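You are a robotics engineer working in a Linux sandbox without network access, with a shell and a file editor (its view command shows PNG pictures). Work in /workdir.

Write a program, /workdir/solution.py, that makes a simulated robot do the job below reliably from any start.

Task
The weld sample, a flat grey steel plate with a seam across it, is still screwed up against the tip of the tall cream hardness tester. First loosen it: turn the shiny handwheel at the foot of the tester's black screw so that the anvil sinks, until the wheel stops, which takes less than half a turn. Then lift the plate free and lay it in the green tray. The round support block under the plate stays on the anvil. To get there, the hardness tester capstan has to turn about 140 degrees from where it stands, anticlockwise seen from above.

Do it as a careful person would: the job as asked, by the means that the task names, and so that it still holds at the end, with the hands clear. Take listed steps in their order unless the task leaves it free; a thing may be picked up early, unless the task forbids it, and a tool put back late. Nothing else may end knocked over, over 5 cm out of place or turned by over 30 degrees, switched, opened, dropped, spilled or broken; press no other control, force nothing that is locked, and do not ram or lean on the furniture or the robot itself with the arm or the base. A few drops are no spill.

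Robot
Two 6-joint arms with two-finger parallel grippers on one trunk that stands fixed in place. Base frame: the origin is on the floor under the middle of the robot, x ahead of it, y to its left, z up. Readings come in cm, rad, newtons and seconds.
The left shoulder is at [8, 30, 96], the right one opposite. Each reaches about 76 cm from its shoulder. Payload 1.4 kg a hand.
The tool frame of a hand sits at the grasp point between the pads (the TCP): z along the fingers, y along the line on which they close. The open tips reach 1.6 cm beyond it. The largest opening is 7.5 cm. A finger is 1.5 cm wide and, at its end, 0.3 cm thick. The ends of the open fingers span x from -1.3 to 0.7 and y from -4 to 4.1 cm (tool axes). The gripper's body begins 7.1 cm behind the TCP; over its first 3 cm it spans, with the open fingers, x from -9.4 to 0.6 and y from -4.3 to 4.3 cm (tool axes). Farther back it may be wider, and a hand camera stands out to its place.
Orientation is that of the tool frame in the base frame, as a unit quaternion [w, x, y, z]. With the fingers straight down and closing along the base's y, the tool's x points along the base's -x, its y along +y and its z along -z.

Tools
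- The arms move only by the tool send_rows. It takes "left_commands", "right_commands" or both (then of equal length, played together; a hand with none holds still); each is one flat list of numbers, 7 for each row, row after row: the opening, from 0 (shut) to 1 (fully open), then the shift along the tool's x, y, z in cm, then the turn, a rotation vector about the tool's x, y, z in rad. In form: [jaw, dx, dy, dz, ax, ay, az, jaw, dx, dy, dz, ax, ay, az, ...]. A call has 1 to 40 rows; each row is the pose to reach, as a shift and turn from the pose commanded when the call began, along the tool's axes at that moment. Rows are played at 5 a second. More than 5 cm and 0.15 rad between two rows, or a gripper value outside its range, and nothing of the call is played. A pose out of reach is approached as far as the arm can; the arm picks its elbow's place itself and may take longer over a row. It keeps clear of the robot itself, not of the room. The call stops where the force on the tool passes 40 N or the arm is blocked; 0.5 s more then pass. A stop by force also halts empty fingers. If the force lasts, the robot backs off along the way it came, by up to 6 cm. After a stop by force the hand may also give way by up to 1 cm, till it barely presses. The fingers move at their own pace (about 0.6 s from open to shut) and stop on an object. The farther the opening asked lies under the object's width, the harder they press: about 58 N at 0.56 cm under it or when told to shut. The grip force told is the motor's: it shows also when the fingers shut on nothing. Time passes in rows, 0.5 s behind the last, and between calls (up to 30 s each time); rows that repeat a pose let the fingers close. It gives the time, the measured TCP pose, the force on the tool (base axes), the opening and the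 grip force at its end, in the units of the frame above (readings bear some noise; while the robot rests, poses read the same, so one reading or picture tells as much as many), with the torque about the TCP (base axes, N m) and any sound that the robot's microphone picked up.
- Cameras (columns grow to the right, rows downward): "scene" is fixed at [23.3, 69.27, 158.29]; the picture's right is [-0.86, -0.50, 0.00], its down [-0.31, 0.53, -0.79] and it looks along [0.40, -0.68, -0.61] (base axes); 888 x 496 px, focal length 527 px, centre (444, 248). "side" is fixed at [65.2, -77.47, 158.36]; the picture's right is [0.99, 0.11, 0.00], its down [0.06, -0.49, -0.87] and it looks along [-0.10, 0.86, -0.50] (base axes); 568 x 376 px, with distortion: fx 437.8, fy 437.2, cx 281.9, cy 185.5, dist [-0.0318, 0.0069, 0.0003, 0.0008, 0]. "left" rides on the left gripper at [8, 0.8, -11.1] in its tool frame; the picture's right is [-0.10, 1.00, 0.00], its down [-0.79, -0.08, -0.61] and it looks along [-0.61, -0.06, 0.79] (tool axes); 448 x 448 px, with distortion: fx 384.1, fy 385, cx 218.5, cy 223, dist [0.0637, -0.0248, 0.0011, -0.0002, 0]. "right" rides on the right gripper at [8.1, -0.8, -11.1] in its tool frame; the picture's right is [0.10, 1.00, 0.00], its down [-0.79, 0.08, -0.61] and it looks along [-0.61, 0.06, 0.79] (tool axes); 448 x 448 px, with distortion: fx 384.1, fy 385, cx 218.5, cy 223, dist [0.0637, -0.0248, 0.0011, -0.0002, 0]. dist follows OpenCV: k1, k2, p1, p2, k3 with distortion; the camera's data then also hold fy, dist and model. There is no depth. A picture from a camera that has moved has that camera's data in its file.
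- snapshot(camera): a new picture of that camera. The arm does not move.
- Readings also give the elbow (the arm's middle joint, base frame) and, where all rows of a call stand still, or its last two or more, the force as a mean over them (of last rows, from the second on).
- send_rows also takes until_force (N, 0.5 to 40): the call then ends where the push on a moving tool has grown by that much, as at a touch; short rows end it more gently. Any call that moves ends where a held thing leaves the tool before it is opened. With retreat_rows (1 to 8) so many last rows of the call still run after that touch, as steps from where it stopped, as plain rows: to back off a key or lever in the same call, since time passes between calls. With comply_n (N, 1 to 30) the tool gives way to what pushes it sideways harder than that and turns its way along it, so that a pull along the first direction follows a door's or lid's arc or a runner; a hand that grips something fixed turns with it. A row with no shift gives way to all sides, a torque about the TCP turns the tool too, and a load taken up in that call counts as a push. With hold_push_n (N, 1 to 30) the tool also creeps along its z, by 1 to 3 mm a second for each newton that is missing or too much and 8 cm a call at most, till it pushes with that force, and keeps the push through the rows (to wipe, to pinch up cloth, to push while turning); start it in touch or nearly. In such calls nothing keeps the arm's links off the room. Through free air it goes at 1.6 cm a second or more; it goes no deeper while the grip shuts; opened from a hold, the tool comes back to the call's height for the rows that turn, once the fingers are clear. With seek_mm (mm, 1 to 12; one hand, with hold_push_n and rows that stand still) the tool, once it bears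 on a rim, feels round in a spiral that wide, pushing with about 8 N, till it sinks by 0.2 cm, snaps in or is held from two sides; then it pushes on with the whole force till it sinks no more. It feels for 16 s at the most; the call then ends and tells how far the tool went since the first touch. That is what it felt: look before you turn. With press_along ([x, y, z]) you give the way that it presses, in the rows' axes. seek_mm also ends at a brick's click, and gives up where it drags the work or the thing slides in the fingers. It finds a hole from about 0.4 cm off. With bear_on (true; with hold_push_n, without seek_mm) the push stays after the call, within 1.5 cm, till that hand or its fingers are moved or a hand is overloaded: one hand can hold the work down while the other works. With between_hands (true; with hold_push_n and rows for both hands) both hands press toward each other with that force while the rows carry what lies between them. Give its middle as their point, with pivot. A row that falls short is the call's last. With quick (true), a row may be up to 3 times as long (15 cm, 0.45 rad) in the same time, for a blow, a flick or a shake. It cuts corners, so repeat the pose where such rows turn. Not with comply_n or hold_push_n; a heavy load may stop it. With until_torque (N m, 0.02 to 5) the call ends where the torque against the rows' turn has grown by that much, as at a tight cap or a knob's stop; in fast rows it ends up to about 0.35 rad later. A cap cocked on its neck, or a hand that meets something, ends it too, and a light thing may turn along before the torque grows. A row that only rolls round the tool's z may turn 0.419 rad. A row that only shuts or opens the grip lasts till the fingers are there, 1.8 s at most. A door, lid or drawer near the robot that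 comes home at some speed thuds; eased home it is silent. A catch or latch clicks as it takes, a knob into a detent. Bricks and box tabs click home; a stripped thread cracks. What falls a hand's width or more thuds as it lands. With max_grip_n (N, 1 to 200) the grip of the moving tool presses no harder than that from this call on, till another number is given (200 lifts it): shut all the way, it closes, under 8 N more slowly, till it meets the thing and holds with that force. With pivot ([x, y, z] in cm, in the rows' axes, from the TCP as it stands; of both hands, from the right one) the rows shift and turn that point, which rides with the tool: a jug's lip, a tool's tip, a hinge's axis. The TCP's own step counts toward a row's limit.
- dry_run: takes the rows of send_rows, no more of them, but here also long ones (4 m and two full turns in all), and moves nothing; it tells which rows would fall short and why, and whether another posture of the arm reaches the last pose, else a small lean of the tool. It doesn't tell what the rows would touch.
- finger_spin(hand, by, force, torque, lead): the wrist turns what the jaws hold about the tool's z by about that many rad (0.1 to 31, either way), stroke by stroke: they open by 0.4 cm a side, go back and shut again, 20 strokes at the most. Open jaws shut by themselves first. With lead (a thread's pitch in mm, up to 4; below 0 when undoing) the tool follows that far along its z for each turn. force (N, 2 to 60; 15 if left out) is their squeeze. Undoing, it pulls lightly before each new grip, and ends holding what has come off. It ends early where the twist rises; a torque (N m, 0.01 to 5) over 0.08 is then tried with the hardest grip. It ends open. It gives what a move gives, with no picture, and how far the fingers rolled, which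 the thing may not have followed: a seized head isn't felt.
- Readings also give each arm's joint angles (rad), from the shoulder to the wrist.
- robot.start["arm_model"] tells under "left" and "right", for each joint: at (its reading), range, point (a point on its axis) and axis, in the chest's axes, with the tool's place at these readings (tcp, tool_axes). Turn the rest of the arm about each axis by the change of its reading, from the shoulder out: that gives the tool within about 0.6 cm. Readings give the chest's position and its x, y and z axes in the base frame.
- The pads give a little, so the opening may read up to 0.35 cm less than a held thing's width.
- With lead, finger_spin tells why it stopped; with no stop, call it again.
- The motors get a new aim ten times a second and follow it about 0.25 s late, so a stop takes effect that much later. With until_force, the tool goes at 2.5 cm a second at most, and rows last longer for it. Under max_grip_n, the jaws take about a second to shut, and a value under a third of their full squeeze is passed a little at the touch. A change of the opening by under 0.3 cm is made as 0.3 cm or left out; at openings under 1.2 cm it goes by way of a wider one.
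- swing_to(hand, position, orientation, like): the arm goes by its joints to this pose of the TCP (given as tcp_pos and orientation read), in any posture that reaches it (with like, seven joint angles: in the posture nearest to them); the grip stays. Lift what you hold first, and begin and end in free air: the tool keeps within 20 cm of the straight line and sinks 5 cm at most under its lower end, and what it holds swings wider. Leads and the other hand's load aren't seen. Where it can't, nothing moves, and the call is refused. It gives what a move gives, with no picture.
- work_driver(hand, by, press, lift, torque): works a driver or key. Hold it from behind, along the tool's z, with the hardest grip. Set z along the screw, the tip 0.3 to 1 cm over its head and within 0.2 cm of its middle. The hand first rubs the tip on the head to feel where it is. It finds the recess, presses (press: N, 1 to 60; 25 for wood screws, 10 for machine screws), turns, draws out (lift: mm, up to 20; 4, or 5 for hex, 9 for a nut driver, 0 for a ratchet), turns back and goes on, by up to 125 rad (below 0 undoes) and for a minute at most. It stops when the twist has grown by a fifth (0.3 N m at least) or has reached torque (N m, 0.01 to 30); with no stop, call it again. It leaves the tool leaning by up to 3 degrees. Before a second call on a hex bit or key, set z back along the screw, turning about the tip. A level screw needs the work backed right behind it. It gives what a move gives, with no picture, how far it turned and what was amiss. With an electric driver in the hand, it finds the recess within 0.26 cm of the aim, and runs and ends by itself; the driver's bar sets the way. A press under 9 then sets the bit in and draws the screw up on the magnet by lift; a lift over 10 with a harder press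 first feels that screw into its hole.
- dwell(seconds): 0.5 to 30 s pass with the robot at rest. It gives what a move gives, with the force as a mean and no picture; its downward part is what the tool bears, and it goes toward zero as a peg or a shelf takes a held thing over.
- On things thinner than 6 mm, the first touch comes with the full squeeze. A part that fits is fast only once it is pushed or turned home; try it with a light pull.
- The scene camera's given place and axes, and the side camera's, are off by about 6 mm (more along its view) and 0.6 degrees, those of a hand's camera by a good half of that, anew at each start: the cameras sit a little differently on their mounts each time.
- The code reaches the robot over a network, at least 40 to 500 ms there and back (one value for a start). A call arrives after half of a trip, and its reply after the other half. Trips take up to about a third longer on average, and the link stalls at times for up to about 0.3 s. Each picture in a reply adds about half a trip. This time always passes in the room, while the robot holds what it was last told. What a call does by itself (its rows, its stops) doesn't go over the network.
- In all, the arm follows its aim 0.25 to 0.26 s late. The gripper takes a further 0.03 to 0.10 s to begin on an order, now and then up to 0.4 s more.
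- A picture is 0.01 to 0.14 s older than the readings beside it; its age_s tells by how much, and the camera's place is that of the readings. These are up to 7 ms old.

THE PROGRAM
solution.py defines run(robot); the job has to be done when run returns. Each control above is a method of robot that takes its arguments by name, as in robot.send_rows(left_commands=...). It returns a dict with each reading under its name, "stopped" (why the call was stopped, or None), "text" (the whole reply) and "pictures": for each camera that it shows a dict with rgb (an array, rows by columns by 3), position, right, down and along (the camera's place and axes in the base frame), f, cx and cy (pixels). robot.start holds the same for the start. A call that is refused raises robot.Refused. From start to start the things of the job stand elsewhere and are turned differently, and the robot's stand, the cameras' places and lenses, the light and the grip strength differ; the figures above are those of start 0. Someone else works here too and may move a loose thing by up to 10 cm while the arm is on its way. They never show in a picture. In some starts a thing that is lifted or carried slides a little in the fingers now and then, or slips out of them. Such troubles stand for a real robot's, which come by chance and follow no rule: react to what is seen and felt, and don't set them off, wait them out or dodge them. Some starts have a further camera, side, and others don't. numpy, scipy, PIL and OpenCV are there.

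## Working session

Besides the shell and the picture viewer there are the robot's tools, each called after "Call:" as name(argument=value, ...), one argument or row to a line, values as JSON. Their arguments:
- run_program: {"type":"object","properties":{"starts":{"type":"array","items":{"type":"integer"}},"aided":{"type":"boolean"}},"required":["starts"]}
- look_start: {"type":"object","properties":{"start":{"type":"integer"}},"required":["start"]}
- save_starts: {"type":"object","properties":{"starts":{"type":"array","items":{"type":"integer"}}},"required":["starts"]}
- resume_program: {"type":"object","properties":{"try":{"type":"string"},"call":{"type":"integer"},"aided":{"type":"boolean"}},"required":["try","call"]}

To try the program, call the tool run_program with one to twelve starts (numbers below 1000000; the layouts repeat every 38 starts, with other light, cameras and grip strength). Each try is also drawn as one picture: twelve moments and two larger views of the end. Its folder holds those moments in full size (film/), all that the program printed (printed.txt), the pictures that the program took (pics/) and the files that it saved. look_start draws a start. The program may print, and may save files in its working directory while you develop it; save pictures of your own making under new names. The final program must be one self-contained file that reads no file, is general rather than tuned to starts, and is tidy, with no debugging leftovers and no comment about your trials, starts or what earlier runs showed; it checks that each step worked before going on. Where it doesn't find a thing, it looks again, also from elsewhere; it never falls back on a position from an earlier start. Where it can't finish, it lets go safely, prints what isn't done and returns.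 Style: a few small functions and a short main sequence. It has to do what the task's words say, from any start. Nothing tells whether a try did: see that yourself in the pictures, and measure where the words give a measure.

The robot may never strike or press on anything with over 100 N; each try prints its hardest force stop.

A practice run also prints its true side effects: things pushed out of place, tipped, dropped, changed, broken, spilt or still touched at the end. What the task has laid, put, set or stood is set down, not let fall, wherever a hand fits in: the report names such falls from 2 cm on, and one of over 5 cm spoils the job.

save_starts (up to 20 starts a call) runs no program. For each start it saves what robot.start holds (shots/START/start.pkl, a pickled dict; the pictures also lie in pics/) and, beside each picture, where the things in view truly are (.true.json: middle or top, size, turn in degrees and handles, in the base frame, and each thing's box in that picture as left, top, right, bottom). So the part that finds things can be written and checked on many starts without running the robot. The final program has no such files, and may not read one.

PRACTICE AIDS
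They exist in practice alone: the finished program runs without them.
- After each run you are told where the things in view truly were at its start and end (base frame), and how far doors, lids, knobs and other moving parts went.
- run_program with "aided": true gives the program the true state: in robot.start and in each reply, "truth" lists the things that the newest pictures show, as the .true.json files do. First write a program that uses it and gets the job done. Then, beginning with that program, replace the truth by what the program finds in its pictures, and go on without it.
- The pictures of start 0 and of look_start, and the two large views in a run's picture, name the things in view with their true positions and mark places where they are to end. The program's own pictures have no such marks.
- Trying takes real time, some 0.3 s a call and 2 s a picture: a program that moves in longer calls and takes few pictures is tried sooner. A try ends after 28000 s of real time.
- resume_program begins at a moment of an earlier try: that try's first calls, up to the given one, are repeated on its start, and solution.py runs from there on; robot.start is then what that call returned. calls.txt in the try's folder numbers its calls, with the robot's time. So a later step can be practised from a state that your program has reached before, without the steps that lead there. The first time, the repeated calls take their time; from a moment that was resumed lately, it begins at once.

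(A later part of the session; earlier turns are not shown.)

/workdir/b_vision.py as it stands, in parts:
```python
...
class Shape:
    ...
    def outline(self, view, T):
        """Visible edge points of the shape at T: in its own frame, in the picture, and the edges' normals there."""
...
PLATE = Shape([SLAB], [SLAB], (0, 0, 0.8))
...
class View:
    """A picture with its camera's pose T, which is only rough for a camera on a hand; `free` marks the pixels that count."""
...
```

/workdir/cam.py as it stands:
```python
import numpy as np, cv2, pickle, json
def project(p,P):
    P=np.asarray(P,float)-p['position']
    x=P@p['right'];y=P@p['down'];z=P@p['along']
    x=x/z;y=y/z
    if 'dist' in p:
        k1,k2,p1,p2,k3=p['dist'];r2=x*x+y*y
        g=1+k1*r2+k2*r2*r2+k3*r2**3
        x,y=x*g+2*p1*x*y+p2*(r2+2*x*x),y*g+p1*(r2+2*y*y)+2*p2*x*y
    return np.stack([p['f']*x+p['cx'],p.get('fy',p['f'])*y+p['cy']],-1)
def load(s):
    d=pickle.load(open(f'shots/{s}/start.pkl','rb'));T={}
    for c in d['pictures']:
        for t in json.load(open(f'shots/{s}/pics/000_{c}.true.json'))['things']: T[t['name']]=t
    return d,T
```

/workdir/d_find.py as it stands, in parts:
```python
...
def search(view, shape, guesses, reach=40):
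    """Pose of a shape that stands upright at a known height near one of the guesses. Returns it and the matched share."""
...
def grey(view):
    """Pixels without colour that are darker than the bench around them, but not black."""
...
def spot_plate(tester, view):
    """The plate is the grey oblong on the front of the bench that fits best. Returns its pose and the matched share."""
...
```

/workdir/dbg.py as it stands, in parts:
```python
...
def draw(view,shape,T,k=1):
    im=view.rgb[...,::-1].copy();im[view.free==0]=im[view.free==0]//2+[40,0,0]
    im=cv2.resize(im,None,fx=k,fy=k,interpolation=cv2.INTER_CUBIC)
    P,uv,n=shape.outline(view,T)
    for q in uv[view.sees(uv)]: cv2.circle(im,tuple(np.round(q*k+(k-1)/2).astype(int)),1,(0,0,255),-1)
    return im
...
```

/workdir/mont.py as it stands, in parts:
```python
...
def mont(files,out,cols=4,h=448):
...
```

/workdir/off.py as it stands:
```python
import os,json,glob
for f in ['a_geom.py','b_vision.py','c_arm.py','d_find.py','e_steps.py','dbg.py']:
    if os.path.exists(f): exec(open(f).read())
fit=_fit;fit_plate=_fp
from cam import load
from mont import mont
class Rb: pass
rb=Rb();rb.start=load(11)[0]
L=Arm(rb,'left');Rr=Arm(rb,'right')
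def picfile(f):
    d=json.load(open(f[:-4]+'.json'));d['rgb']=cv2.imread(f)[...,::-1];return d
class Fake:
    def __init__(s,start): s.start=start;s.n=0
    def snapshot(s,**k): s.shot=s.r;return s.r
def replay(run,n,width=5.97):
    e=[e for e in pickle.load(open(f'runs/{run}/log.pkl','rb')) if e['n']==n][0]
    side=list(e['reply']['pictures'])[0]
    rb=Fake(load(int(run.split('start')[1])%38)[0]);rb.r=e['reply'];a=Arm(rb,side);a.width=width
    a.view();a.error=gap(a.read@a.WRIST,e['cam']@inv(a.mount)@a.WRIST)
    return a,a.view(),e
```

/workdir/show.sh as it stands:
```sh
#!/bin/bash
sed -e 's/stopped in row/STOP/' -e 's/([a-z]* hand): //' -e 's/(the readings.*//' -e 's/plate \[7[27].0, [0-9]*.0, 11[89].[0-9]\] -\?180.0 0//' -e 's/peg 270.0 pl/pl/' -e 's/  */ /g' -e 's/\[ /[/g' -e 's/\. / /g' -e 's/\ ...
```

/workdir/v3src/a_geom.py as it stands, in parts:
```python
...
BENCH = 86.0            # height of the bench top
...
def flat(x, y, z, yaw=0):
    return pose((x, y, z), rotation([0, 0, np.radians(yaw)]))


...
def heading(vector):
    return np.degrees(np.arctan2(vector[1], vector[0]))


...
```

Call:
run_program(
  starts=[174,52,212,50,39,90,288,49],
  aided=true,
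)

```text
start 174: the program ran to its end; ended at 195 s after 92 calls; force stops 0; side effects: none; picture: runs/044_start174/film.png
truly, at the start (base frame, cm): hardness tester capstan middle [73.7, -38.2, 100.2], turned to 140.4 degrees (shut 0.0, open 1260.0); weld sample middle [72.1, -36.8, 119.2], turned 135.0 degrees; tested tray inside top [33.5, -54.0, 86.4], turned 134.0 degrees; hardness test block middle [45.6, -53.0, 87.5], turned -135.0 degrees; tested tray middle [33.5, -54.0, 89.0], turned 134.0 degrees; hardness test block middle [51.5, -59.0, 87.5], turned -135.0 degrees; spring plunger middle [26.1, -60.5, 87.8], turned -135.0 degrees; blue plunger pin middle [26.1, -60.5, 90.4], slid to -0.0 (shut 0.0, open 1.8); spring plunger middle [21.1, -65.4, 87.8], turned -135.0 degrees; red plunger pin middle [21.1, -65.4, 90.4], slid to -0.0 (shut 0.0, open 1.8); hardness tester anvil middle [73.7, -38.3, 108.3], slid to 0.39 (shut 0.0, open 3.5)
truly, at the end (base frame, cm): hardness tester capstan middle [73.6, -38.4, 100.2], turned to -0.0 degrees (shut 0.0, open 1260.0); weld sample middle [33.2, -53.6, 87.2], turned 129.0 degrees; tested tray inside top [33.7, -53.8, 86.4], turned 133.0 degrees; tested tray middle [33.7, -53.8, 89.0], turned 133.0 degrees; hardness test block middle [45.6, -53.0, 87.5], turned -135.0 degrees; blue plunger pin middle [26.1, -60.5, 90.4], slid to -0.0 (shut 0.0, open 1.8); spring plunger middle [26.1, -60.5, 87.8], turned -135.0 degrees; hardness test block middle [51.5, -59.0, 87.5], turned -135.0 degrees; red plunger pin middle [21.1, -65.4, 90.4], slid to -0.0 (shut 0.0, open 1.8); spring plunger middle [21.1, -65.4, 87.8], turned -135.0 degrees; yellow plunger pin middle [16.2, -70.4,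 90.4], slid to -0.0 (shut 0.0, open 1.8); spring tester power button middle [42.8, -75.1, 107.5], slid to -0.0 (shut 0.0, open 0.3); hardness tester anvil middle [73.7, -38.3, 107.9], slid to -0.0 (shut 0.0, open 3.5); spring plunger middle [16.2, -70.4, 87.8], turned -135.0 degrees; hardness test block middle [73.7, -38.3, 116.5], turned 135.0 degrees; spring tester zero button middle [39.9, -78.1, 107.8], slid to -0.0 (shut 0.0, open 0.3)
truly, parts that move: hardness tester capstan turns from 0 (shut) to 1260 (open) degrees: 140.4 at the start, -0 to 140.4 on the way, -0 at the end; blue plunger pin slides from 0 (shut) to 18 (open) mm: -0 at the start, -0 to -0 on the way, -0 at the end; red plunger pin slides from 0 (shut) to 18 (open) mm: -0 at the start, -0 to -0 on the way, -0 at the end; hardness tester anvil slides from 0 (shut) to 35 (open) mm: 3.9 at the start, -0 to 3.9 on the way, -0 at the end; yellow plunger pin slides from 0 (shut) to 18 (open) mm: -0 at the start, -0 to -0 on the way, -0 at the end; spring tester power button slides from 0 (shut) to 3 (open) mm: -0 at the start, -0 to -0 on the way, -0 at the end; spring tester zero button slides from 0 (shut) to 3 (open) mm: -0 at the start, -0 to -0 on the way, -0 at the end; hardness tester indenter slides from 0 (shut) to 6 (open) mm: -0 at the start, -0 to -0 on the way, -0 at the end

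start 52: the program ran to its end; ended at 223 s after 121 calls; force stops 0; side effects: none; picture: runs/044_start52/film.png
truly, at the start (base frame, cm): hardness tester capstan middle [79.1, 20.1, 100.2], turned to 140.4 degrees (shut 0.0, open 1260.0); weld sample middle [77.0, 20.0, 119.2], turned -180.0 degrees; tested tray inside top [61.9, -20.2, 86.4], turned 179.0 degrees; spring plunger middle [61.2, -30.0, 87.8], turned -90.0 degrees; blue plunger pin middle [61.2, -30.0, 90.4], slid to -0.0 (shut 0.0, open 1.8); spring plunger middle [61.2, -37.0, 87.8], turned -90.0 degrees; red plunger pin middle [61.2, -37.0, 90.4], slid to -0.0 (shut 0.0, open 1.8); tested tray middle [61.9, -20.2, 89.0], turned 179.0 degrees; spring plunger middle [61.2, -44.0, 87.8], turned -90.0 degrees; hardness test block middle [69.7, -11.0, 87.5], turned -90.0 degrees; hardness test block middle [78.2, -11.0, 87.5], turned -90.0 degrees
truly, at the end (base frame, cm): hardness tester capstan middle [79.2, 19.9, 100.2], turned to -0.0 degrees (shut 0.0, open 1260.0); weld sample middle [62.3, -19.8, 87.2], turned 178.0 degrees; tested tray inside top [61.8, -19.9, 86.4], turned 177.0 degrees; red plunger pin middle [61.2, -37.0, 90.4], slid to -0.0 (shut 0.0, open 1.8); blue plunger pin middle [61.2, -30.0, 90.4], slid to -0.0 (shut 0.0, open 1.8); yellow plunger pin middle [61.2, -44.0, 90.4], slid to -0.0 (shut 0.0, open 1.8); spring plunger middle [61.2, -37.0, 87.8], turned -90.0 degrees; spring plunger middle [61.2, -30.0, 87.8], turned -90.0 degrees; spring plunger middle [61.2, -44.0, 87.8], turned -90.0 degrees; tested tray middle [61.8, -19.9, 89.0], turned 177.0 degrees; rubber test block middle [61.2, -57.0, 87.2], turned -90.0 degrees; rubber test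 block middle [61.2, -64.5, 87.2], turned -90.0 degrees
truly, parts that move: hardness tester capstan turns from 0 (shut) to 1260 (open) degrees: 140.4 at the start, -0 to 140.4 on the way, -0 at the end; blue plunger pin slides from 0 (shut) to 18 (open) mm: -0 at the start, -0 to -0 on the way, -0 at the end; red plunger pin slides from 0 (shut) to 18 (open) mm: -0 at the start, -0 to -0 on the way, -0 at the end; hardness tester anvil slides from 0 (shut) to 35 (open) mm: 3.9 at the start, -0 to 3.9 on the way, -0 at the end; hardness tester power button slides from 0 (shut) to 3 (open) mm: -0 at the start, -0 to -0 on the way, -0 at the end; hardness tester indenter slides from 0 (shut) to 6 (open) mm: -0 at the start, -0 to -0 on the way, -0 at the end; hardness tester start button slides from 0 (shut) to 3 (open) mm: -0 at the start, -0 to -0 on the way, -0 at the end; yellow plunger pin slides from 0 (shut) to 18 (open) mm: -0 at the start, -0 to -0 on the way, -0 at the end

start 212: the program ran to its end; ended at 162 s after 89 calls; force stops 0; side effects: none; picture: runs/044_start212/film.png
truly, at the start (base frame, cm): hardness tester capstan middle [73.7, -38.2, 100.2], turned to 140.4 degrees (shut 0.0, open 1260.0); weld sample middle [72.1, -36.8, 119.2], turned 135.0 degrees; tested tray inside top [33.5, -54.0, 86.4], turned 134.0 degrees; hardness test block middle [45.6, -53.0, 87.5], turned -135.0 degrees; tested tray middle [33.5, -54.0, 89.0], turned 134.0 degrees; hardness test block middle [51.5, -59.0, 87.5], turned -135.0 degrees; spring plunger middle [26.1, -60.5, 87.8], turned -135.0 degrees; blue plunger pin middle [26.1, -60.5, 90.4], slid to -0.0 (shut 0.0, open 1.8); spring plunger middle [21.1, -65.4, 87.8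], turned -135.0 degrees; red plunger pin middle [21.1, -65.4, 90.4], slid to -0.0 (shut 0.0, open 1.8); hardness tester anvil middle [73.7, -38.3, 108.3], slid to 0.39 (shut 0.0, open 3.5)
truly, at the end (base frame, cm): hardness tester capstan middle [73.6, -38.4, 100.2], turned to -0.0 degrees (shut 0.0, open 1260.0); weld sample middle [32.9, -54.3, 87.2], turned 134.0 degrees; tested tray inside top [33.4, -54.2, 86.4], turned 135.0 degrees; tested tray middle [33.4, -54.2, 89.0], turned 135.0 degrees; hardness test block middle [45.6, -53.0, 87.5], turned -135.0 degrees; blue plunger pin middle [26.1, -60.5, 90.4], slid to -0.0 (shut 0.0, open 1.8); spring plunger middle [26.1, -60.5, 87.8], turned -135.0 degrees; hardness test block middle [51.5, -59.0, 87.5], turned -135.0 degrees; red plunger pin middle [21.1, -65.4, 90.4], slid to -0.0 (shut 0.0, open 1.8); spring plunger middle [21.1, -65.4, 87.8], turned -135.0 degrees; yellow plunger pin middle [16.2, -70.4, 90.4], slid to -0.0 (shut 0.0, open 1.8); spring tester power button middle [42.8, -75.1, 107.5], slid to -0.0 (shut 0.0, open 0.3); hardness tester anvil middle [73.7, -38.3, 107.9], slid to -0.0 (shut 0.0, open 3.5); spring plunger middle [16.2, -70.4, 87.8], turned -135.0 degrees; hardness test block middle [73.7, -38.3, 116.5], turned 135.0 degrees; spring tester zero button middle [39.9, -78.1, 107.8], slid to -0.0 (shut 0.0, open 0.3)
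truly, parts that move: hardness tester capstan turns from 0 (shut) to 1260 (open) degrees: 140.4 at the start, -0 to 140.4 on the way, -0 at the end; blue plunger pin slides from 0 (shut) to 18 (open) mm: -0 at the start, -0 to -0 on the way, -0 at the end; red plunger pin slides from 0 (shut) to 18 (open) mm: -0 at the start, -0 to -0 on the way, -0 at the end; hardness tester anvil slides from 0 (shut) to 35 (open) mm: 3.9 at the start, -0 to 3.9 on the way, -0 at the end; yellow plunger pin slides from 0 (shut) to 18 (open) mm: -0 at the start, -0 to -0 on the way, -0 at the end; spring tester power button slides from 0 (shut) to 3 (open) mm: -0 at the start, -0 to -0 on the way, -0 at the end; spring tester zero button slides from 0 (shut) to 3 (open) mm: -0 at the start, -0 to -0 on the way, -0 at the end; hardness tester start button slides from 0 (shut) to 3 (open) mm: -0 at the start, -0 to -0 on the way, -0 at the end

start 50: the program ran to its end; ended at 251 s after 140 calls; force stops 1, the hardest at 40 N; side effects: none; picture: runs/044_start50/film.png
truly, at the start (base frame, cm): hardness tester capstan middle [79.1, 20.1, 100.2], turned to 140.4 degrees (shut 0.0, open 1260.0); weld sample middle [77.0, 20.0, 119.2], turned -180.0 degrees; tested tray inside top [61.9, -14.8, 86.4], turned 179.0 degrees; spring plunger middle [61.2, -31.6, 87.8], turned -90.0 degrees; red plunger pin middle [61.2, -31.6, 90.4], slid to -0.0 (shut 0.0, open 1.8); spring plunger middle [61.2, -24.6, 87.8], turned -90.0 degrees; blue plunger pin middle [61.2, -24.6, 90.4], slid to -0.0 (shut 0.0, open 1.8); spring plunger middle [61.2, -38.6, 87.8], turned -90.0 degrees; yellow plunger pin middle [61.2, -38.6, 90.4], slid to -0.0 (shut 0.0, open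 1.8); tested tray middle [61.9, -14.8, 89.0], turned 179.0 degrees; rubber test block middle [61.2, -57.0, 87.2], turned -90.0 degrees; hardness test block middle [69.7, -5.6, 87.5], turned -90.0 degrees; rubber test block middle [61.2, -64.5, 87.2], turned -90.0 degrees
truly, at the end (base frame, cm): hardness tester capstan middle [79.2, 19.9, 100.2], turned to -0.0 degrees (shut 0.0, open 1260.0); weld sample middle [63.8, -15.4, 87.2], turned 178.0 degrees; tested tray inside top [61.9, -14.8, 86.4], turned 179.0 degrees; yellow plunger pin middle [61.2, -38.6, 90.4], slid to -0.0 (shut 0.0, open 1.8); red plunger pin middle [61.2, -31.6, 90.4], slid to -0.0 (shut 0.0, open 1.8); spring plunger middle [61.2, -38.6, 87.8], turned -90.0 degrees; spring plunger middle [61.2, -31.6, 87.8], turned -90.0 degrees; blue plunger pin middle [61.2, -24.6, 90.4], slid to -0.0 (shut 0.0, open 1.8); spring plunger middle [61.2, -24.6, 87.8], turned -90.0 degrees; rubber test block middle [61.2, -57.0, 87.2], turned -90.0 degrees; tested tray middle [61.9, -14.8, 89.0], turned 179.0 degrees; rubber test block middle [61.2, -64.5, 87.2], turned -90.0 degrees
truly, parts that move: hardness tester capstan turns from 0 (shut) to 1260 (open) degrees: 140.4 at the start, -0 to 140.4 on the way, -0 at the end; red plunger pin slides from 0 (shut) to 18 (open) mm: -0 at the start, -0 to -0 on the way, -0 at the end; blue plunger pin slides from 0 (shut) to 18 (open) mm: -0 at the start, -0 to -0 on the way, -0 at the end; yellow plunger pin slides from 0 (shut) to 18 (open) mm: -0 at the start, -0 to -0 on the way, -0 at the end; hardness tester power button slides from 0 (shut) to 3 (open) mm: -0 at the start, -0 to -0 on the way, -0 at the end; hardness tester anvil slides from 0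 (shut) to 35 (open) mm: 3.9 at the start, -0 to 3.9 on the way, -0 at the end; hardness tester indenter slides from 0 (shut) to 6 (open) mm: -0 at the start, -0 to -0 on the way, -0 at the end; hardness tester start button slides from 0 (shut) to 3 (open) mm: -0 at the start, -0 to -0 on the way, -0 at the end

start 39: the program ran to its end; ended at 232 s after 110 calls; force stops 0; side effects: none; picture: runs/044_start39/film.png
truly, at the start (base frame, cm): hardness tester capstan middle [74.1, 5.1, 100.2], turned to 140.4 degrees (shut 0.0, open 1260.0); weld sample middle [72.0, 5.0, 119.2], turned -180.0 degrees; tested tray inside top [56.9, -39.2, 86.4], turned 179.0 degrees; tested tray middle [56.9, -39.2, 89.0], turned 179.0 degrees; hardness test block middle [64.7, -30.0, 87.5], turned -90.0 degrees; spring plunger middle [56.2, -49.0, 87.8], turned -90.0 degrees; blue plunger pin middle [56.2, -49.0, 90.4], slid to -0.0 (shut 0.0, open 1.8); spring plunger middle [56.2, -56.0, 87.8], turned -90.0 degrees; red plunger pin middle [56.2, -56.0, 90.4], slid to -0.0 (shut 0.0, open 1.8); hardness test block middle [73.2, -30.0, 87.5], turned -90.0 degrees; spring plunger middle [56.2, -63.0, 87.8], turned -90.0 degrees; yellow plunger pin middle [56.2, -63.0, 90.4], slid to -0.0 (shut 0.0, open 1.8)
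truly, at the end (base frame, cm): hardness tester capstan middle [74.2, 4.9, 100.2], turned to -0.0 degrees (shut 0.0, open 1260.0); weld sample middle [57.2, -39.6, 87.2], turned -178.0 degrees; tested tray inside top [56.9, -39.8, 86.4], turned -179.0 degrees; tested tray middle [56.9, -39.8, 89.0], turned -179.0 degrees; blue plunger pin middle [56.2, -49.0, 90.4], slid to -0.0 (shut 0.0, open 1.8); spring plunger middle [56.2, -49.0, 87.8], turned -90.0 degrees; red plunger pin middle [56.2, -56.0, 90.4], slid to -0.0 (shut 0.0, open 1.8); spring plunger middle [56.2, -56.0, 87.8], turned -90.0 degrees; hardness test block middle [64.7, -30.0, 87.5], turned -90.0 degrees; yellow plunger pin middle [56.2, -63.0, 90.4], slid to -0.0 (shut 0.0, open 1.8); spring plunger middle [56.2, -63.0, 87.8], turned -90.0 degrees; hardness test block middle [73.2, -30.0, 87.5], turned -90.0 degrees
truly, parts that move: hardness tester capstan turns from 0 (shut) to 1260 (open) degrees: 140.4 at the start, -0 to 140.4 on the way, -0 at the end; blue plunger pin slides from 0 (shut) to 18 (open) mm: -0 at the start, -0 to -0 on the way, -0 at the end; red plunger pin slides from 0 (shut) to 18 (open) mm: -0 at the start, -0 to -0 on the way, -0 at the end; yellow plunger pin slides from 0 (shut) to 18 (open) mm: -0 at the start, -0 to -0 on the way, -0 at the end; hardness tester anvil slides from 0 (shut) to 35 (open) mm: 3.9 at the start, 0 to 3.9 on the way, -0 at the end; hardness tester power button slides from 0 (shut) to 3 (open) mm: -0 at the start, -0 to -0 on the way, -0 at the end; hardness tester start button slides from 0 (shut) to 3 (open) mm: -0 at the start, -0 to -0 on the way, -0 at the end; hardness tester indenter slides from 0 (shut) to 6 (open) mm: -0 at the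 start, -0 to -0 on the way, -0 at the end

start 90: the program ran to its end; ended at 200 s after 86 calls; force stops 0; side effects: none; picture: runs/044_start90/film.png
truly, at the start (base frame, cm): hardness tester capstan middle [79.1, 20.1, 100.2], turned to 140.4 degrees (shut 0.0, open 1260.0); weld sample middle [77.0, 20.0, 119.2], turned -180.0 degrees; tested tray inside top [61.9, -20.2, 86.4], turned 179.0 degrees; spring plunger middle [61.2, -30.0, 87.8], turned -90.0 degrees; blue plunger pin middle [61.2, -30.0, 90.4], slid to -0.0 (shut 0.0, open 1.8); spring plunger middle [61.2, -37.0, 87.8], turned -90.0 degrees; red plunger pin middle [61.2, -37.0, 90.4], slid to -0.0 (shut 0.0, open 1.8); tested tray middle [61.9, -20.2, 89.0], turned 179.0 degrees; spring plunger middle [61.2, -44.0, 87.8], turned -90.0 degrees; yellow plunger pin middle [61.2, -44.0, 90.4], slid to -0.0 (shut 0.0, open 1.8); rubber test block middle [61.2, -57.0, 87.2], turned -90.0 degrees; hardness test block middle [69.7, -11.0, 87.5], turned -90.0 degrees; rubber test block middle [61.2, -64.5, 87.2], turned -90.0 degrees; hardness test block middle [78.2, -11.0, 87.5], turned -90.0 degrees
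truly, at the end (base frame, cm): hardness tester capstan middle [79.2, 19.9, 100.2], turned to -0.0 degrees (shut 0.0, open 1260.0); weld sample middle [58.6, -6.1, 86.8], turned -179.0 degrees; tested tray inside top [61.9, -20.2, 86.4], turned 179.0 degrees; red plunger pin middle [61.2, -37.0, 90.4], slid to -0.0 (shut 0.0, open 1.8); blue plunger pin middle [61.2, -30.0, 90.4], slid to -0.0 (shut 0.0, open 1.8); yellow plunger pin middle [61.2, -44.0, 90.4], slid to -0.0 (shut 0.0, open 1.8); spring plunger middle [61.2, -37.0, 87.8], turned -90.0 degrees; spring plunger middle [61.2, -30.0, 87.8], turned -90.0 degrees; spring plunger middle [61.2, -44.0, 87.8], turned -90.0 degrees; tested tray middle [61.9, -20.2, 89.0], turned 179.0 degrees; rubber test block middle [61.2, -57.0, 87.2], turned -90.0 degrees; rubber test block middle [61.2, -64.5, 87.2], turned -90.0 degrees
truly, parts that move: hardness tester capstan turns from 0 (shut) to 1260 (open) degrees: 140.4 at the start, -0 to 140.4 on the way, -0 at the end; blue plunger pin slides from 0 (shut) to 18 (open) mm: -0 at the start, -0 to -0 on the way, -0 at the end; red plunger pin slides from 0 (shut) to 18 (open) mm: -0 at the start, -0 to -0 on the way, -0 at the end; yellow plunger pin slides from 0 (shut) to 18 (open) mm: -0 at the start, -0 to -0 on the way, -0 at the end; hardness tester anvil slides from 0 (shut) to 35 (open) mm: 3.9 at the start, -0 to 3.9 on the way, -0 at the end; hardness tester power button slides from 0 (shut) to 3 (open) mm: -0 at the start, -0 to -0 on the way, -0 at the end; hardness tester start button slides from 0 (shut) to 3 (open) mm: -0 at the start, -0 to -0 on the way, -0 at the end; hardness tester indenter slides from 0 (shut) to 6 (open) mm: -0 at the start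, -0 to -0 on the way, -0 at the end

start 288: the program ran to its end; ended at 153 s after 91 calls; force stops 0; side effects: none; picture: runs/044_start288/film.png
truly, at the start (base frame, cm): hardness tester capstan middle [73.7, -38.2, 100.2], turned to 140.4 degrees (shut 0.0, open 1260.0); weld sample middle [72.1, -36.8, 119.2], turned 135.0 degrees; tested tray inside top [33.5, -54.0, 86.4], turned 134.0 degrees; hardness test block middle [45.6, -53.0, 87.5], turned -135.0 degrees; tested tray middle [33.5, -54.0, 89.0], turned 134.0 degrees; hardness test block middle [51.5, -59.0, 87.5], turned -135.0 degrees; spring plunger middle [26.1, -60.5, 87.8], turned -135.0 degrees; blue plunger pin middle [26.1, -60.5, 90.4], slid to -0.0 (shut 0.0, open 1.8); spring plunger middle [21.1, -65.4, 87.8], turned -135.0 degrees; red plunger pin middle [21.1, -65.4, 90.4], slid to -0.0 (shut 0.0, open 1.8); hardness tester anvil middle [73.7, -38.3, 108.3], slid to 0.39 (shut 0.0, open 3.5)
truly, at the end (base frame, cm): hardness tester capstan middle [73.6, -38.4, 100.2], turned to -0.0 degrees (shut 0.0, open 1260.0); weld sample middle [32.8, -54.2, 87.2], turned 134.0 degrees; tested tray inside top [33.2, -54.2, 86.4], turned 135.0 degrees; tested tray middle [33.2, -54.2, 89.0], turned 135.0 degrees; hardness test block middle [45.6, -53.0, 87.5], turned -135.0 degrees; blue plunger pin middle [26.1, -60.5, 90.4], slid to -0.0 (shut 0.0, open 1.8); spring plunger middle [26.1, -60.5, 87.8], turned -135.0 degrees; hardness test block middle [51.5, -59.0, 87.5], turned -135.0 degrees; red plunger pin middle [21.1, -65.4, 90.4], slid to -0.0 (shut 0.0, open 1.8); spring plunger middle [21.1, -65.4, 87.8], turned -135.0 degrees; spring tester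 power button middle [42.8, -75.1, 107.5], slid to -0.0 (shut 0.0, open 0.3); hardness tester anvil middle [73.7, -38.3, 107.9], slid to -0.0 (shut 0.0, open 3.5); hardness test block middle [73.7, -38.3, 116.5], turned 135.0 degrees; spring tester zero button middle [39.9, -78.1, 107.8], slid to -0.0 (shut 0.0, open 0.3); spring tester ram middle [44.0, -79.3, 108.0], slid to -0.0 (shut 0.0, open 3.0); hardness tester indenter middle [73.7, -38.3, 122.4], slid to -0.0 (shut 0.0, open 0.6)
truly, parts that move: hardness tester capstan turns from 0 (shut) to 1260 (open) degrees: 140.4 at the start, -0 to 140.4 on the way, -0 at the end; blue plunger pin slides from 0 (shut) to 18 (open) mm: -0 at the start, -0 to -0 on the way, -0 at the end; red plunger pin slides from 0 (shut) to 18 (open) mm: -0 at the start, -0 to -0 on the way, -0 at the end; hardness tester anvil slides from 0 (shut) to 35 (open) mm: 3.9 at the start, -0 to 3.9 on the way, -0 at the end; spring tester power button slides from 0 (shut) to 3 (open) mm: -0 at the start, -0 to -0 on the way, -0 at the end; spring tester zero button slides from 0 (shut) to 3 (open) mm: -0 at the start, -0 to -0 on the way, -0 at the end; spring tester ram slides from 0 (shut) to 30 (open) mm: -0 at the start, -0 to -0 on the way, -0 at the end; hardness tester indenter slides from 0 (shut) to 6 (open) mm: -0 at the start, -0 to -0 on the way, -0 at the end

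start 49: the program ran to its end; ended at 179 s after 88 calls; force stops 0; side effects: none; picture: runs/044_start49/film.png
truly, at the start (base frame, cm): hardness tester capstan middle [74.1, 5.1, 100.2], turned to 140.4 degrees (shut 0.0, open 1260.0); weld sample middle [72.0, 5.0, 119.2], turned -180.0 degrees; tested tray inside top [55.1, -22.4, 86.4], turned 91.0 degrees; tested tray middle [55.1, -22.4, 89.0], turned 91.0 degrees; spring plunger middle [61.5, -34.0, 87.8], turned -90.0 degrees; blue plunger pin middle [61.5, -34.0, 90.4], slid to -0.0 (shut 0.0, open 1.8); spring plunger middle [61.5, -41.0, 87.8], turned -90.0 degrees; red plunger pin middle [61.5, -41.0, 90.4], slid to -0.0 (shut 0.0, open 1.8); spring plunger middle [61.5, -48.0, 87.8], turned -90.0 degrees; hardness test block middle [70.0, -15.0, 87.5], turned -90.0 degrees; hardness test block middle [78.5, -15.0, 87.5], turned -90.0 degrees; spring tester power button middle [78.4, -42.8, 107.5], slid to -0.0 (shut 0.0, open 0.3)
truly, at the end (base frame, cm): hardness tester capstan middle [74.2, 4.9, 100.2], turned to -0.0 degrees (shut 0.0, open 1260.0); weld sample middle [55.4, -23.1, 87.2], turned -87.0 degrees; tested tray inside top [55.1, -22.4, 86.4], turned 91.0 degrees; tested tray middle [55.1, -22.4, 89.0], turned 91.0 degrees; blue plunger pin middle [61.5, -34.0, 90.4], slid to -0.0 (shut 0.0, open 1.8); red plunger pin middle [61.5, -41.0, 90.4], slid to -0.0 (shut 0.0, open 1.8); spring plunger middle [61.5, -34.0, 87.8], turned -90.0 degrees; spring plunger middle [61.5, -41.0, 87.8], turned -90.0 degrees; spring plunger middle [61.5, -48.0, 87.8], turned -90.0 degrees; hardness test block middle [70.0, -15.0, 87.5], turned -90.0 degrees
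truly, parts that move: hardness tester capstan turns from 0 (shut) to 1260 (open) degrees: 140.4 at the start, -0 to 140.4 on the way, -0 at the end; blue plunger pin slides from 0 (shut) to 18 (open) mm: -0 at the start, -0 to -0 on the way, -0 at the end; red plunger pin slides from 0 (shut) to 18 (open) mm: -0 at the start, -0 to -0 on the way, -0 at the end; spring tester power button slides from 0 (shut) to 3 (open) mm: -0 at the start, -0 to -0 on the way, -0 at the end; hardness tester anvil slides from 0 (shut) to 35 (open) mm: 3.9 at the start, -0 to 3.9 on the way, -0 at the end; hardness tester indenter slides from 0 (shut) to 6 (open) mm: -0 at the start, -0 to -0 on the way, -0 at the end; hardness tester power button slides from 0 (shut) to 3 (open) mm: -0 at the start, -0 to -0 on the way, -0 at the end; hardness tester start button slides from 0 (shut) to 3 (open) mm: -0 at the start, -0 to -0 on the way, -0 at the end
```

```bash
cd /workdir; grep -h mount runs/044*/printed.txt | tr '\n' ' '; echo; ./show.sh 044_start90 150 | sed -n '/^FOUND tray/,$p' | grep -v '^ *$'
```

```text
mount [ 5. -2. -4.] mount [-4. -1.  0.] mount [ 0. -1.  3.] mount [-6.  1.  1.] mount [-2.  1. -1.] mount [-0.  3.  2.] mount [1. 2. 1.] mount [-0. -4. -2.] mount [ 0. -0. -1.] mount [ 1. -1. -2.] mount [ 9.  0. -6.] mount [ 0. -3. -6.] mount [ 2. -5. -1.] mount [-1.  1.  6.] mount [ 4.  3. -3.] mount [-2. -2. -3.] 
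FOUND tray [61.9 -19.3] -1 truth peg 270.0 tray [61.9, -20.2] 179.0
PLAN 4 right 50 [57.4 0.7] -1
#33 l9 [63.9 20.4 118.6] [-1 -12 -0] e [0.1 -0.1 -0.3] lag 0.3 F [-8 2 -3] w 7.47 sl 1.27 
#34 fit 0.66 [-1.6 1 -0 ] [0.4 -0.2 4.7]
 ~ 0 4#36 fit 0.70 [-0 0.2 -0 ] [0.2 0.2 0.5]
 ~ 3 3 ~ -3 2 ~ 1 2 ~ -1 1 ~ 1 1 ~ 0 1 ~ 2 1 ~ -1 0 ~ 1 1 ~ 1 3 ~ -2 4 ~ 0 1#49 grip 0 5.97 53.9 
#51 l2 [56.8 0.3 87.9] [-1 -6 -1] e [0.2 -0.3 1.5] lag 1.6 F [-3 2 4] w 5.97 sl 1.51 load -1.2
 truth plate [58.7, -0.1, 87.5] -180.0 7 tray [61.9, -20.2] 179.0
#53 grip 7.5 7.47 0.1 
#54 l16 [49.8 0.5 101 ] [-0 -6 -1] e [-0 0.1 -0 ] lag 0.4 F [6 -4 -4] w 7.47 sl 1.78 
#55 l17 [33.5 36.2 103 ] [17 85 18] e [0.1 0.2 0.1] lag 0.2 F [-5 -3 -5] w 7.47 sl 1.23 
FOUND tray [61.9 -19.3] -1 truth plate [58.7, -0.2, 86.8] -179.0 0 tray [61.9, -20.2] 179.0
PLAN 4 right 45 [59.1 0.3] -1
#57 r16 [48.1 0.8 101.5] [-0 45 1] e [0.2 0.3 -0.1] lag 0.2 F [-8 -8 -4] w 7.5 sl 0.85 
#58 r4 [51.5 0.2 93.5] [-1 46 0] e [0.1 -0.2 -0.6] lag 0.5 F [0 1 2] w 7.5 sl 1.00 
#60 fit 0.53 [3.9 -4.7 -2.6] [5.6 5.1 -0.8]
#61 r5 [59.6 -3.5 91.1] [1 44 1] e [0.1 0.7 1.3] lag 1.9 F [-10 -2 2] w 7.5 sl 0.71 
#65 fit 0.34 [3.9 0.7 0.5] [0.6 0.4 6 ]
#66 r8 [59.9 -3.4 98.8] [2 40 4] e [0.2 0.2 0.8] lag 0.4 F [11 6 4] w 7.5 sl 0.49 
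#67 grip 7.5 7.5 0.1 
#68 r17 [33.6 -35.9 102.1] [-29 88 -29] e [-0.2 0 -0.3] lag 0.6 F [-2 2 -1] w 7.5 sl 1.22 
#69 r5 [42.1 -28 103.5] [3 61 0] e [0.1 0.2 -0.4] lag 0.5 F [5 -1 4] w 7.5 sl 1.35 
#71 r4 [42.9 -19.4 103.6] [17 61 1] e [0.1 0.2 -0.3] lag 0.2 F [-8 -2 -6] w 7.5 sl 1.25 
#73 r4 [44.3 -10.4 103.6] [28 61 -0] e [0.1 0.1 -0.4] lag 0.3 F [2 0 1] w 7.5 sl 1.01 
#75 r12 [33.7 -35.9 102.1] [-28 88 -28] e [-0.2 -0.1 -0.3] lag 0.3 F [-4 1 -2] w 7.5 sl 1.21 
 spot plate 74 0.41 [58.4 -5.5] -93
 spot plate 72 0.36 [66.2 2.2] 83
 spot plate 70 0.34 [70 -1.7] 32
#76 l10 [43.9 14.5 104.1] [-23 60 0] e [0.1 -0.1 0.2] lag 0.4 F [-5 2 -4] w 7.47 sl 1.13 
#78 l4 [43.1 23.5 104.1] [-10 60 -0] e [0 0.1 0.1] lag 0.1 F [2 -2 0] w 7.47 sl 1.28 
#80 l4 [43.1 32.2 104.1] [4 60 0] e [0 0.3 0.2] lag 0.2 F [-0 -1 -2] w 7.47 sl 1.31 
#82 l5 [33.5 36.2 103.1] [18 85 19] e [0 0.2 0.3] lag 0.5 F [-3 -2 -1] w 7.47 sl 1.23 
 spot plate 81 0.41 [67.6 25.5] -91
 spot plate 79 0.25 [68.8 -8.5] -40
 spot plate 77 0.32 [66.2 22 ] -1
 spot plate 0.35 [62.9 55.4] -90
Not done: laying the plate in the tray (the plate was not found)
 truth plate [58.6, -6.1, 86.8] -179.0 0 tray [61.9, -20.2] 179.0
```

```bash
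cd /workdir && ls runs/044_start90 | tr '\n' ' '; cat > t61.py <<'EOF'
exec(open('off.py').read())
r='runs/044_start90/'
ims=[cv2.imread(r+f) for f in ('fit060.png','fit065.png','spot074.png','spot072.png','spot077.png','spot079.png')]
mont(ims,'m.png',3,448)
EOF
python3 t61.py
```

```text
calls.txt film film.png fit006.png fit008.png fit010.png fit015.png fit017.png fit019.png fit022.png fit029.png fit031.png fit034.png fit036.png fit060.png fit065.png log.pkl pics printed.txt solution.py spot070.png spot072.png spot074.png spot077.png spot079.png spot081.png spot083.png mount [ 2. -1. -6.]
mount [ 0. -2. -5.]
```

View /workdir/m.png

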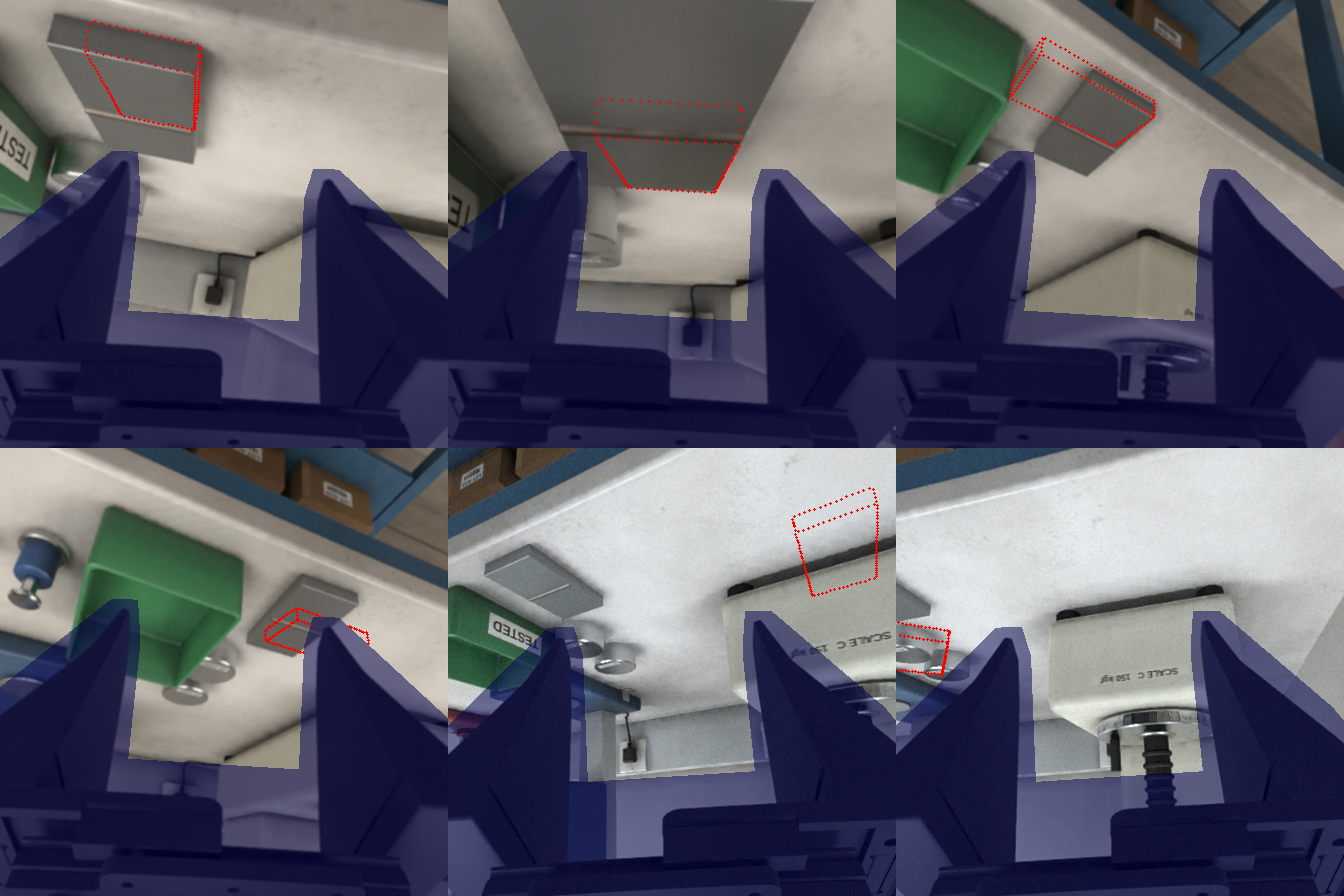

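```bash
cd /workdir && cat > t62.py <<'EOF'
exec(open('off.py').read())
np.set_printoptions(precision=1,suppress=True,linewidth=200)
def getview(run,n):
    e=[e for e in pickle.load(open(f'runs/{run}/log.pkl','rb')) if e['n']==n][0]
    side=list(e['reply']['pictures'])[0];v=View(e['reply']['pictures'][side],True);v.T=e['cam'];v.free=np.unpackbits(e['free']).reshape(448,448)
    return v,e
if __name__=='__main__':
  tester=flat(79.2,20,0);ims=[]
  _f=fit_plate
  def fit_plate(v,g,*a):
    r=_f(v,g,*a);print('   guess',g[:2,3],round(heading(g[:,0])),'->',r[0][:3,3],round(heading(r[0][:,0])),'%.2f'%r[1]);G.append(g);return r
  for n in 60,74,72,77:
    v,e=getview('044_start90',n);print(n);G=[]
    T,s=spot_plate(tester,v)
    im=v.rgb[...,::-1].copy();im[grey(v)>0,2]=255
    for g in G:
        for q in PLATE.outline(v,g)[1]: cv2.circle(im,tuple(q.round().astype(int)),1,(255,0,0),-1)
    ims.append(im)
    r=_f(v,flat(58.6,-6.1,BENCH,0),(0,-12,12),50);print('  from truth',r[0][:3,3],'%.2f'%r[1],fit(v,PLATE,[r[0]])[1]);ims.append(draw(v,PLATE,r[0]))
  mont(ims,'m.png',4,400)
EOF
python3 t62.py
```

```text
mount [ 2. -1. -6.]
mount [ 0. -2. -5.]
60
   guess [58.2 -3.5] 0 -> [58.6 -4.1 86.8] -1 0.53
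   guess [69.2 -7. ] -90 -> [68.4 -5.9 81.6] -91 0.49
   guess [ 76.7 -16.3] -10 -> [ 80.6 -14.6  88.6] -23 0.62
  from truth [58.6 -4.1 86.8] 0.53 0.6122386516828586
74
   guess [48.4  7. ] 70 -> [49.4  7.9 83.6] 64 0.32
   guess [78.6 20.4] 80 -> [83.1 23.1 85.9] 80 0.32
   guess [59.  -5.2] -80 -> [58.4 -5.5 86.3] -93 0.41
  from truth [59.8 -4.  87.7] 0.72 0.7603348909033795
72
   guess [60.2 -5.1] -70 -> [58.7 -5.4 87.1] -66 0.36
   guess [68.1 -1.8] 70 -> [66.4  2.3 80.5] 83 0.41
   guess [75.7 -5. ] 0 -> [67.6  0.6 81.7] 1 0.39
  from truth [60.3 -4.5 88.5] 0.66 0.7170371245818662
77
   guess [75.2 -9. ] -30 -> [ 76.5 -10.   85.7] -31 0.32
   guess [78.2 21. ] -90 -> [75.7 13.3 90.7] -106 0.36
   guess [68.7 21. ] -90 -> [66.7 17.3 88.6] -91 0.40
  from truth [58.8 -6.6 83.6] 0.60 0.7360981773677335
```

View /workdir/m.png

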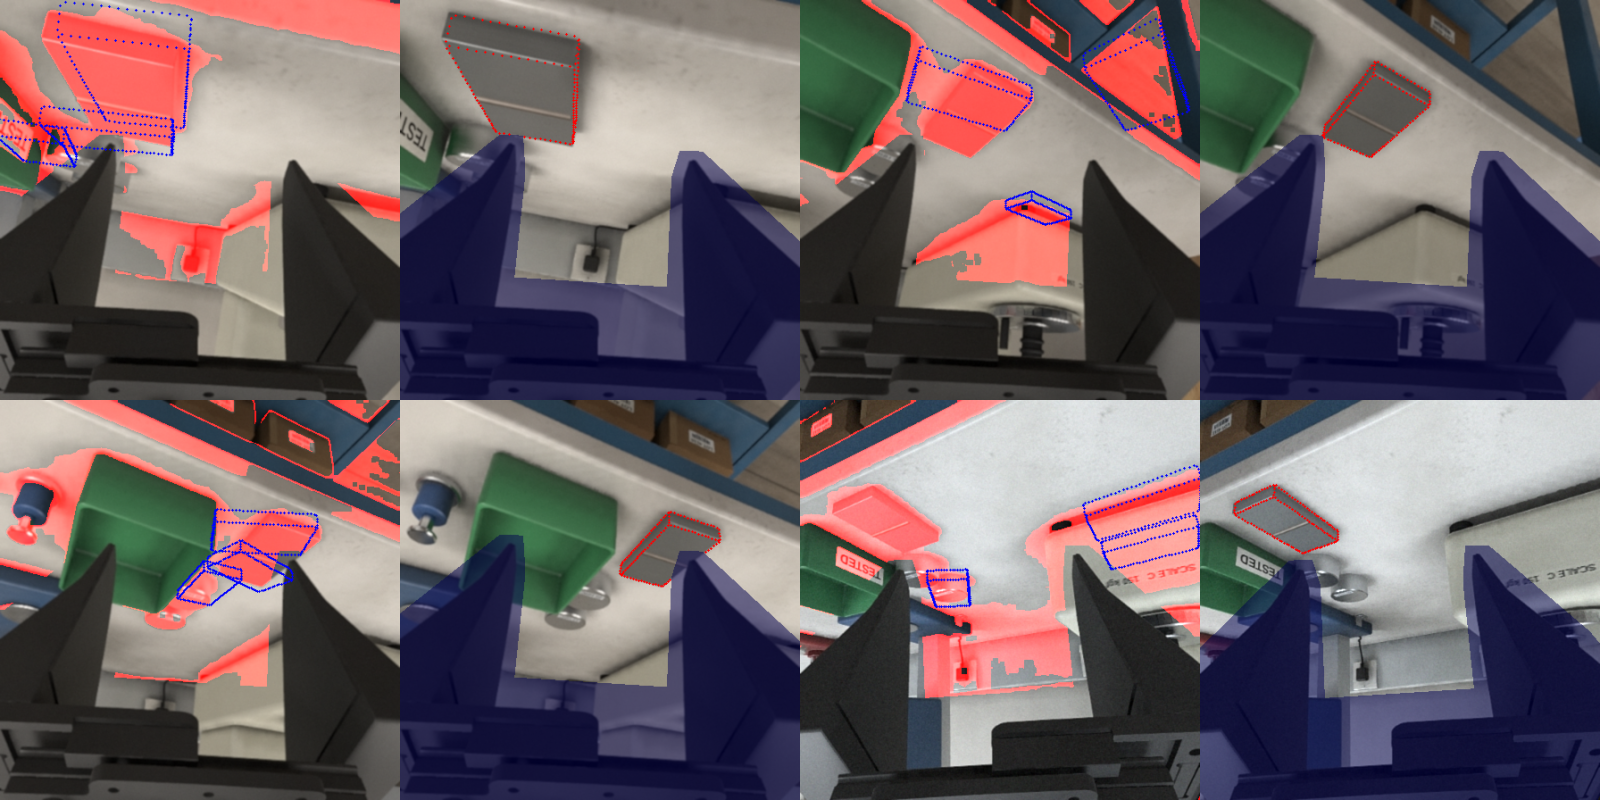

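```bash
cd /workdir; ls runs/044_start90/pics | tail -12; python3 - <<'EOF'
import pickle,glob,collections
C=collections.Counter()
for f in sorted(glob.glob('runs/*/log.pkl')):
    try: L=pickle.load(open(f,'rb'))
    except Exception as e: print(f,e);continue
    for e in L:
        if e.get('parts') in (0,1):
            t=[t for t in e['reply'].get('truth',[]) if t['name']=='weld sample']
            C[f[5:8],e['parts'],bool(t)]+=1
print(sorted(C.items()))
print(t, e['reply'].keys())
EOF
python3 -c "
import json;print(json.load(open('runs/044_start90/pics/083_scene.json')))"; ls t*.py | tr '\n' ' '; grep -l spot_plate t*.py
```

```text
091_right.json
091_right.png
095_left.json
095_left.png
097_left.json
097_left.png
099_left.json
099_left.png
101_scene.json
101_scene.png
105_scene.json
105_scene.png
t1.py t10.py t11.py t12.py t13.py t14.py t15.py t16.py t17.py t18.py t19.py t2.py t20.py t21.py t22.py t23.py t24.py t25.py t26.py t27.py t28.py t29.py t3.py t30.py t31.py t32.py t33.py t34.py t35.py t36.py t37.py t38.py t39.py t4.py t40.py t41.py t42.py t43.py t44.py t45.py t46.py t47.py t48.py t49.py t5.py t50.py t51.py t52.py t53.py t54.py t55.py t56.py t57.py t58.py t59.py t6.py t60.py t61.py t62.py t7.py t8.py t9.py t20.py
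t26.py
t27.py
t28.py
t62.pyTraceback (most recent call last):
  File "<stdin>", line 7, in <module>
AttributeError: 'tuple' object has no attribute 'get'
Traceback (most recent call last):
  File "<string>", line 2, in <module>
    import json;print(json.load(open('runs/044_start90/pics/083_scene.json')))
                                ~~~~^^^^^^^^^^^^^^^^^^^^^^^^^^^^^^^^^^^^^^^^
FileNotFoundError: [Errno 2] No such file or directory: 'runs/044_start90/pics/083_scene.json'
```

```bash
cd /workdir && cat > mkplates.py <<'EOF'
import pickle,glob,collections,numpy as np,json,re,os
C=collections.Counter();D=[]
for f in sorted(glob.glob('runs/*/log.pkl')):
    if int(f[5:8])<19: continue
    L=pickle.load(open(f,'rb'));seen=set()
    m=re.search(r'FOUND tester \[ *([-\d.]+) +([-\d.]+) *\] (-?\d+)',open(f[:-7]+'printed.txt').read())
    if not m: print('no tester',f);continue
    tester=[float(x) for x in m.groups()]
    for e in L:
        if e.get('parts') in (0,1) and e['n'] not in seen:
            seen.add(e['n'])
            t=[t for t in e['reply'].get('truth',[]) if t['name']=='weld sample']
            C[f[5:8],e['parts'],bool(t)]+=1
            D.append(dict(run=f[5:-8],n=e['n'],kind=e['parts'],pic=list(e['reply']['pictures'].values())[0],cam=e['cam'],free=e['free'],guess=e['guesses'],truth=t[0] if t else None,tester=tester,T=e['T'],share=e['share']))
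print(len(D),sorted(C.items()));print(D[-1]['truth'],[d['truth'] for d in D if d['truth']][-1])
pickle.dump(D,open('v/plates.pkl','wb'))
EOF
python3 mkplates.py; cat runs/044_start90/pics/101_scene.json; ls runs/044_start90/pics | grep -c scene
```

```text
no tester runs/019_start0/log.pkl
no tester runs/019_start2/log.pkl
no tester runs/019_start3/log.pkl
no tester runs/019_start39/log.pkl
no tester runs/019_start50/log.pkl
no tester runs/019_start51/log.pkl
no tester runs/025_start0/log.pkl
no tester runs/025_start10/log.pkl
no tester runs/025_start14/log.pkl
no tester runs/025_start2/log.pkl
420 [(('020', 0, True), 33), (('020', 1, True), 30), (('021', 1, True), 40), (('022', 0, True), 10), (('022', 1, True), 28), (('023', 0, True), 6), (('023', 1, True), 19), (('024', 0, True), 6), (('024', 1, True), 17), (('026', 0, True), 3), (('026', 1, True), 11), (('027', 0, True), 7), (('027', 1, True), 22), (('029', 0, True), 2), (('029', 1, True), 8), (('030', 0, True), 6), (('030', 1, True), 25), (('037', 0, True), 7), (('037', 1, True), 29), (('038', 0, True), 2), (('038', 1, True), 20), (('041', 0, True), 3), (('041', 1, True), 7), (('042', 0, True), 1), (('042', 1, True), 10), (('043', 0, True), 11), (('043', 1, True), 22), (('044', 0, True), 11), (('044', 1, True), 24)]
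{'name': 'weld sample', 'centre': [58.6, -6.1, 86.8], 'size': [11.0, 6.0, 1.6], 'yaw': -179.0, 'tilt': 0, 'foot_top_z': [86.0, 87.6]} {'name': 'weld sample', 'centre': [58.6, -6.1, 86.8], 'size': [11.0, 6.0, 1.6], 'yaw': -179.0, 'tilt': 0, 'foot_top_z': [86.0, 87.6]}
{"position": [2.03, 62.18, 206.42], "right": [-0.7508, -0.6605, 0.0], "down": [-0.5321, 0.6049, -0.5924], "along": [0.3913, -0.4448, -0.8056], "f": 681.4, "cx": 444.0, "cy": 248.0, "age_s": 0.076}16
```

```bash
cd /workdir && sed -n '50,62p' runs/044_start90/calls.txt | cut -c1-160; ls runs/044_start90/pics | grep png | tr '\n' ' '
```

```text
50 86.8 s send_rows
51 87.8 s send_rows
52 87.9 s snapshot
53 89.0 s send_rows
54 92.9 s send_rows
55 97.0 s send_rows
56 97.1 s snapshot
57 107.0 s send_rows
58 108.4 s send_rows
59 109.2 s send_rows
60 109.3 s snapshot
61 113.1 s send_rows
62 113.9 s send_rows
000_left.png 000_right.png 000_scene.png 000_side.png 001_scene.png 002_scene.png 007_left.png 009_left.png 012_left.png 019_left.png 021_left.png 024_left.png 027_left.png 036_left.png 039_left.png 040_scene.png 043_left.png 045_left.png 064_scene.png 069_scene.png 074_right.png 080_right.png 087_right.png 089_right.png 091_right.png 095_left.png 097_left.png 099_left.png 101_scene.png 105_scene.png 
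```

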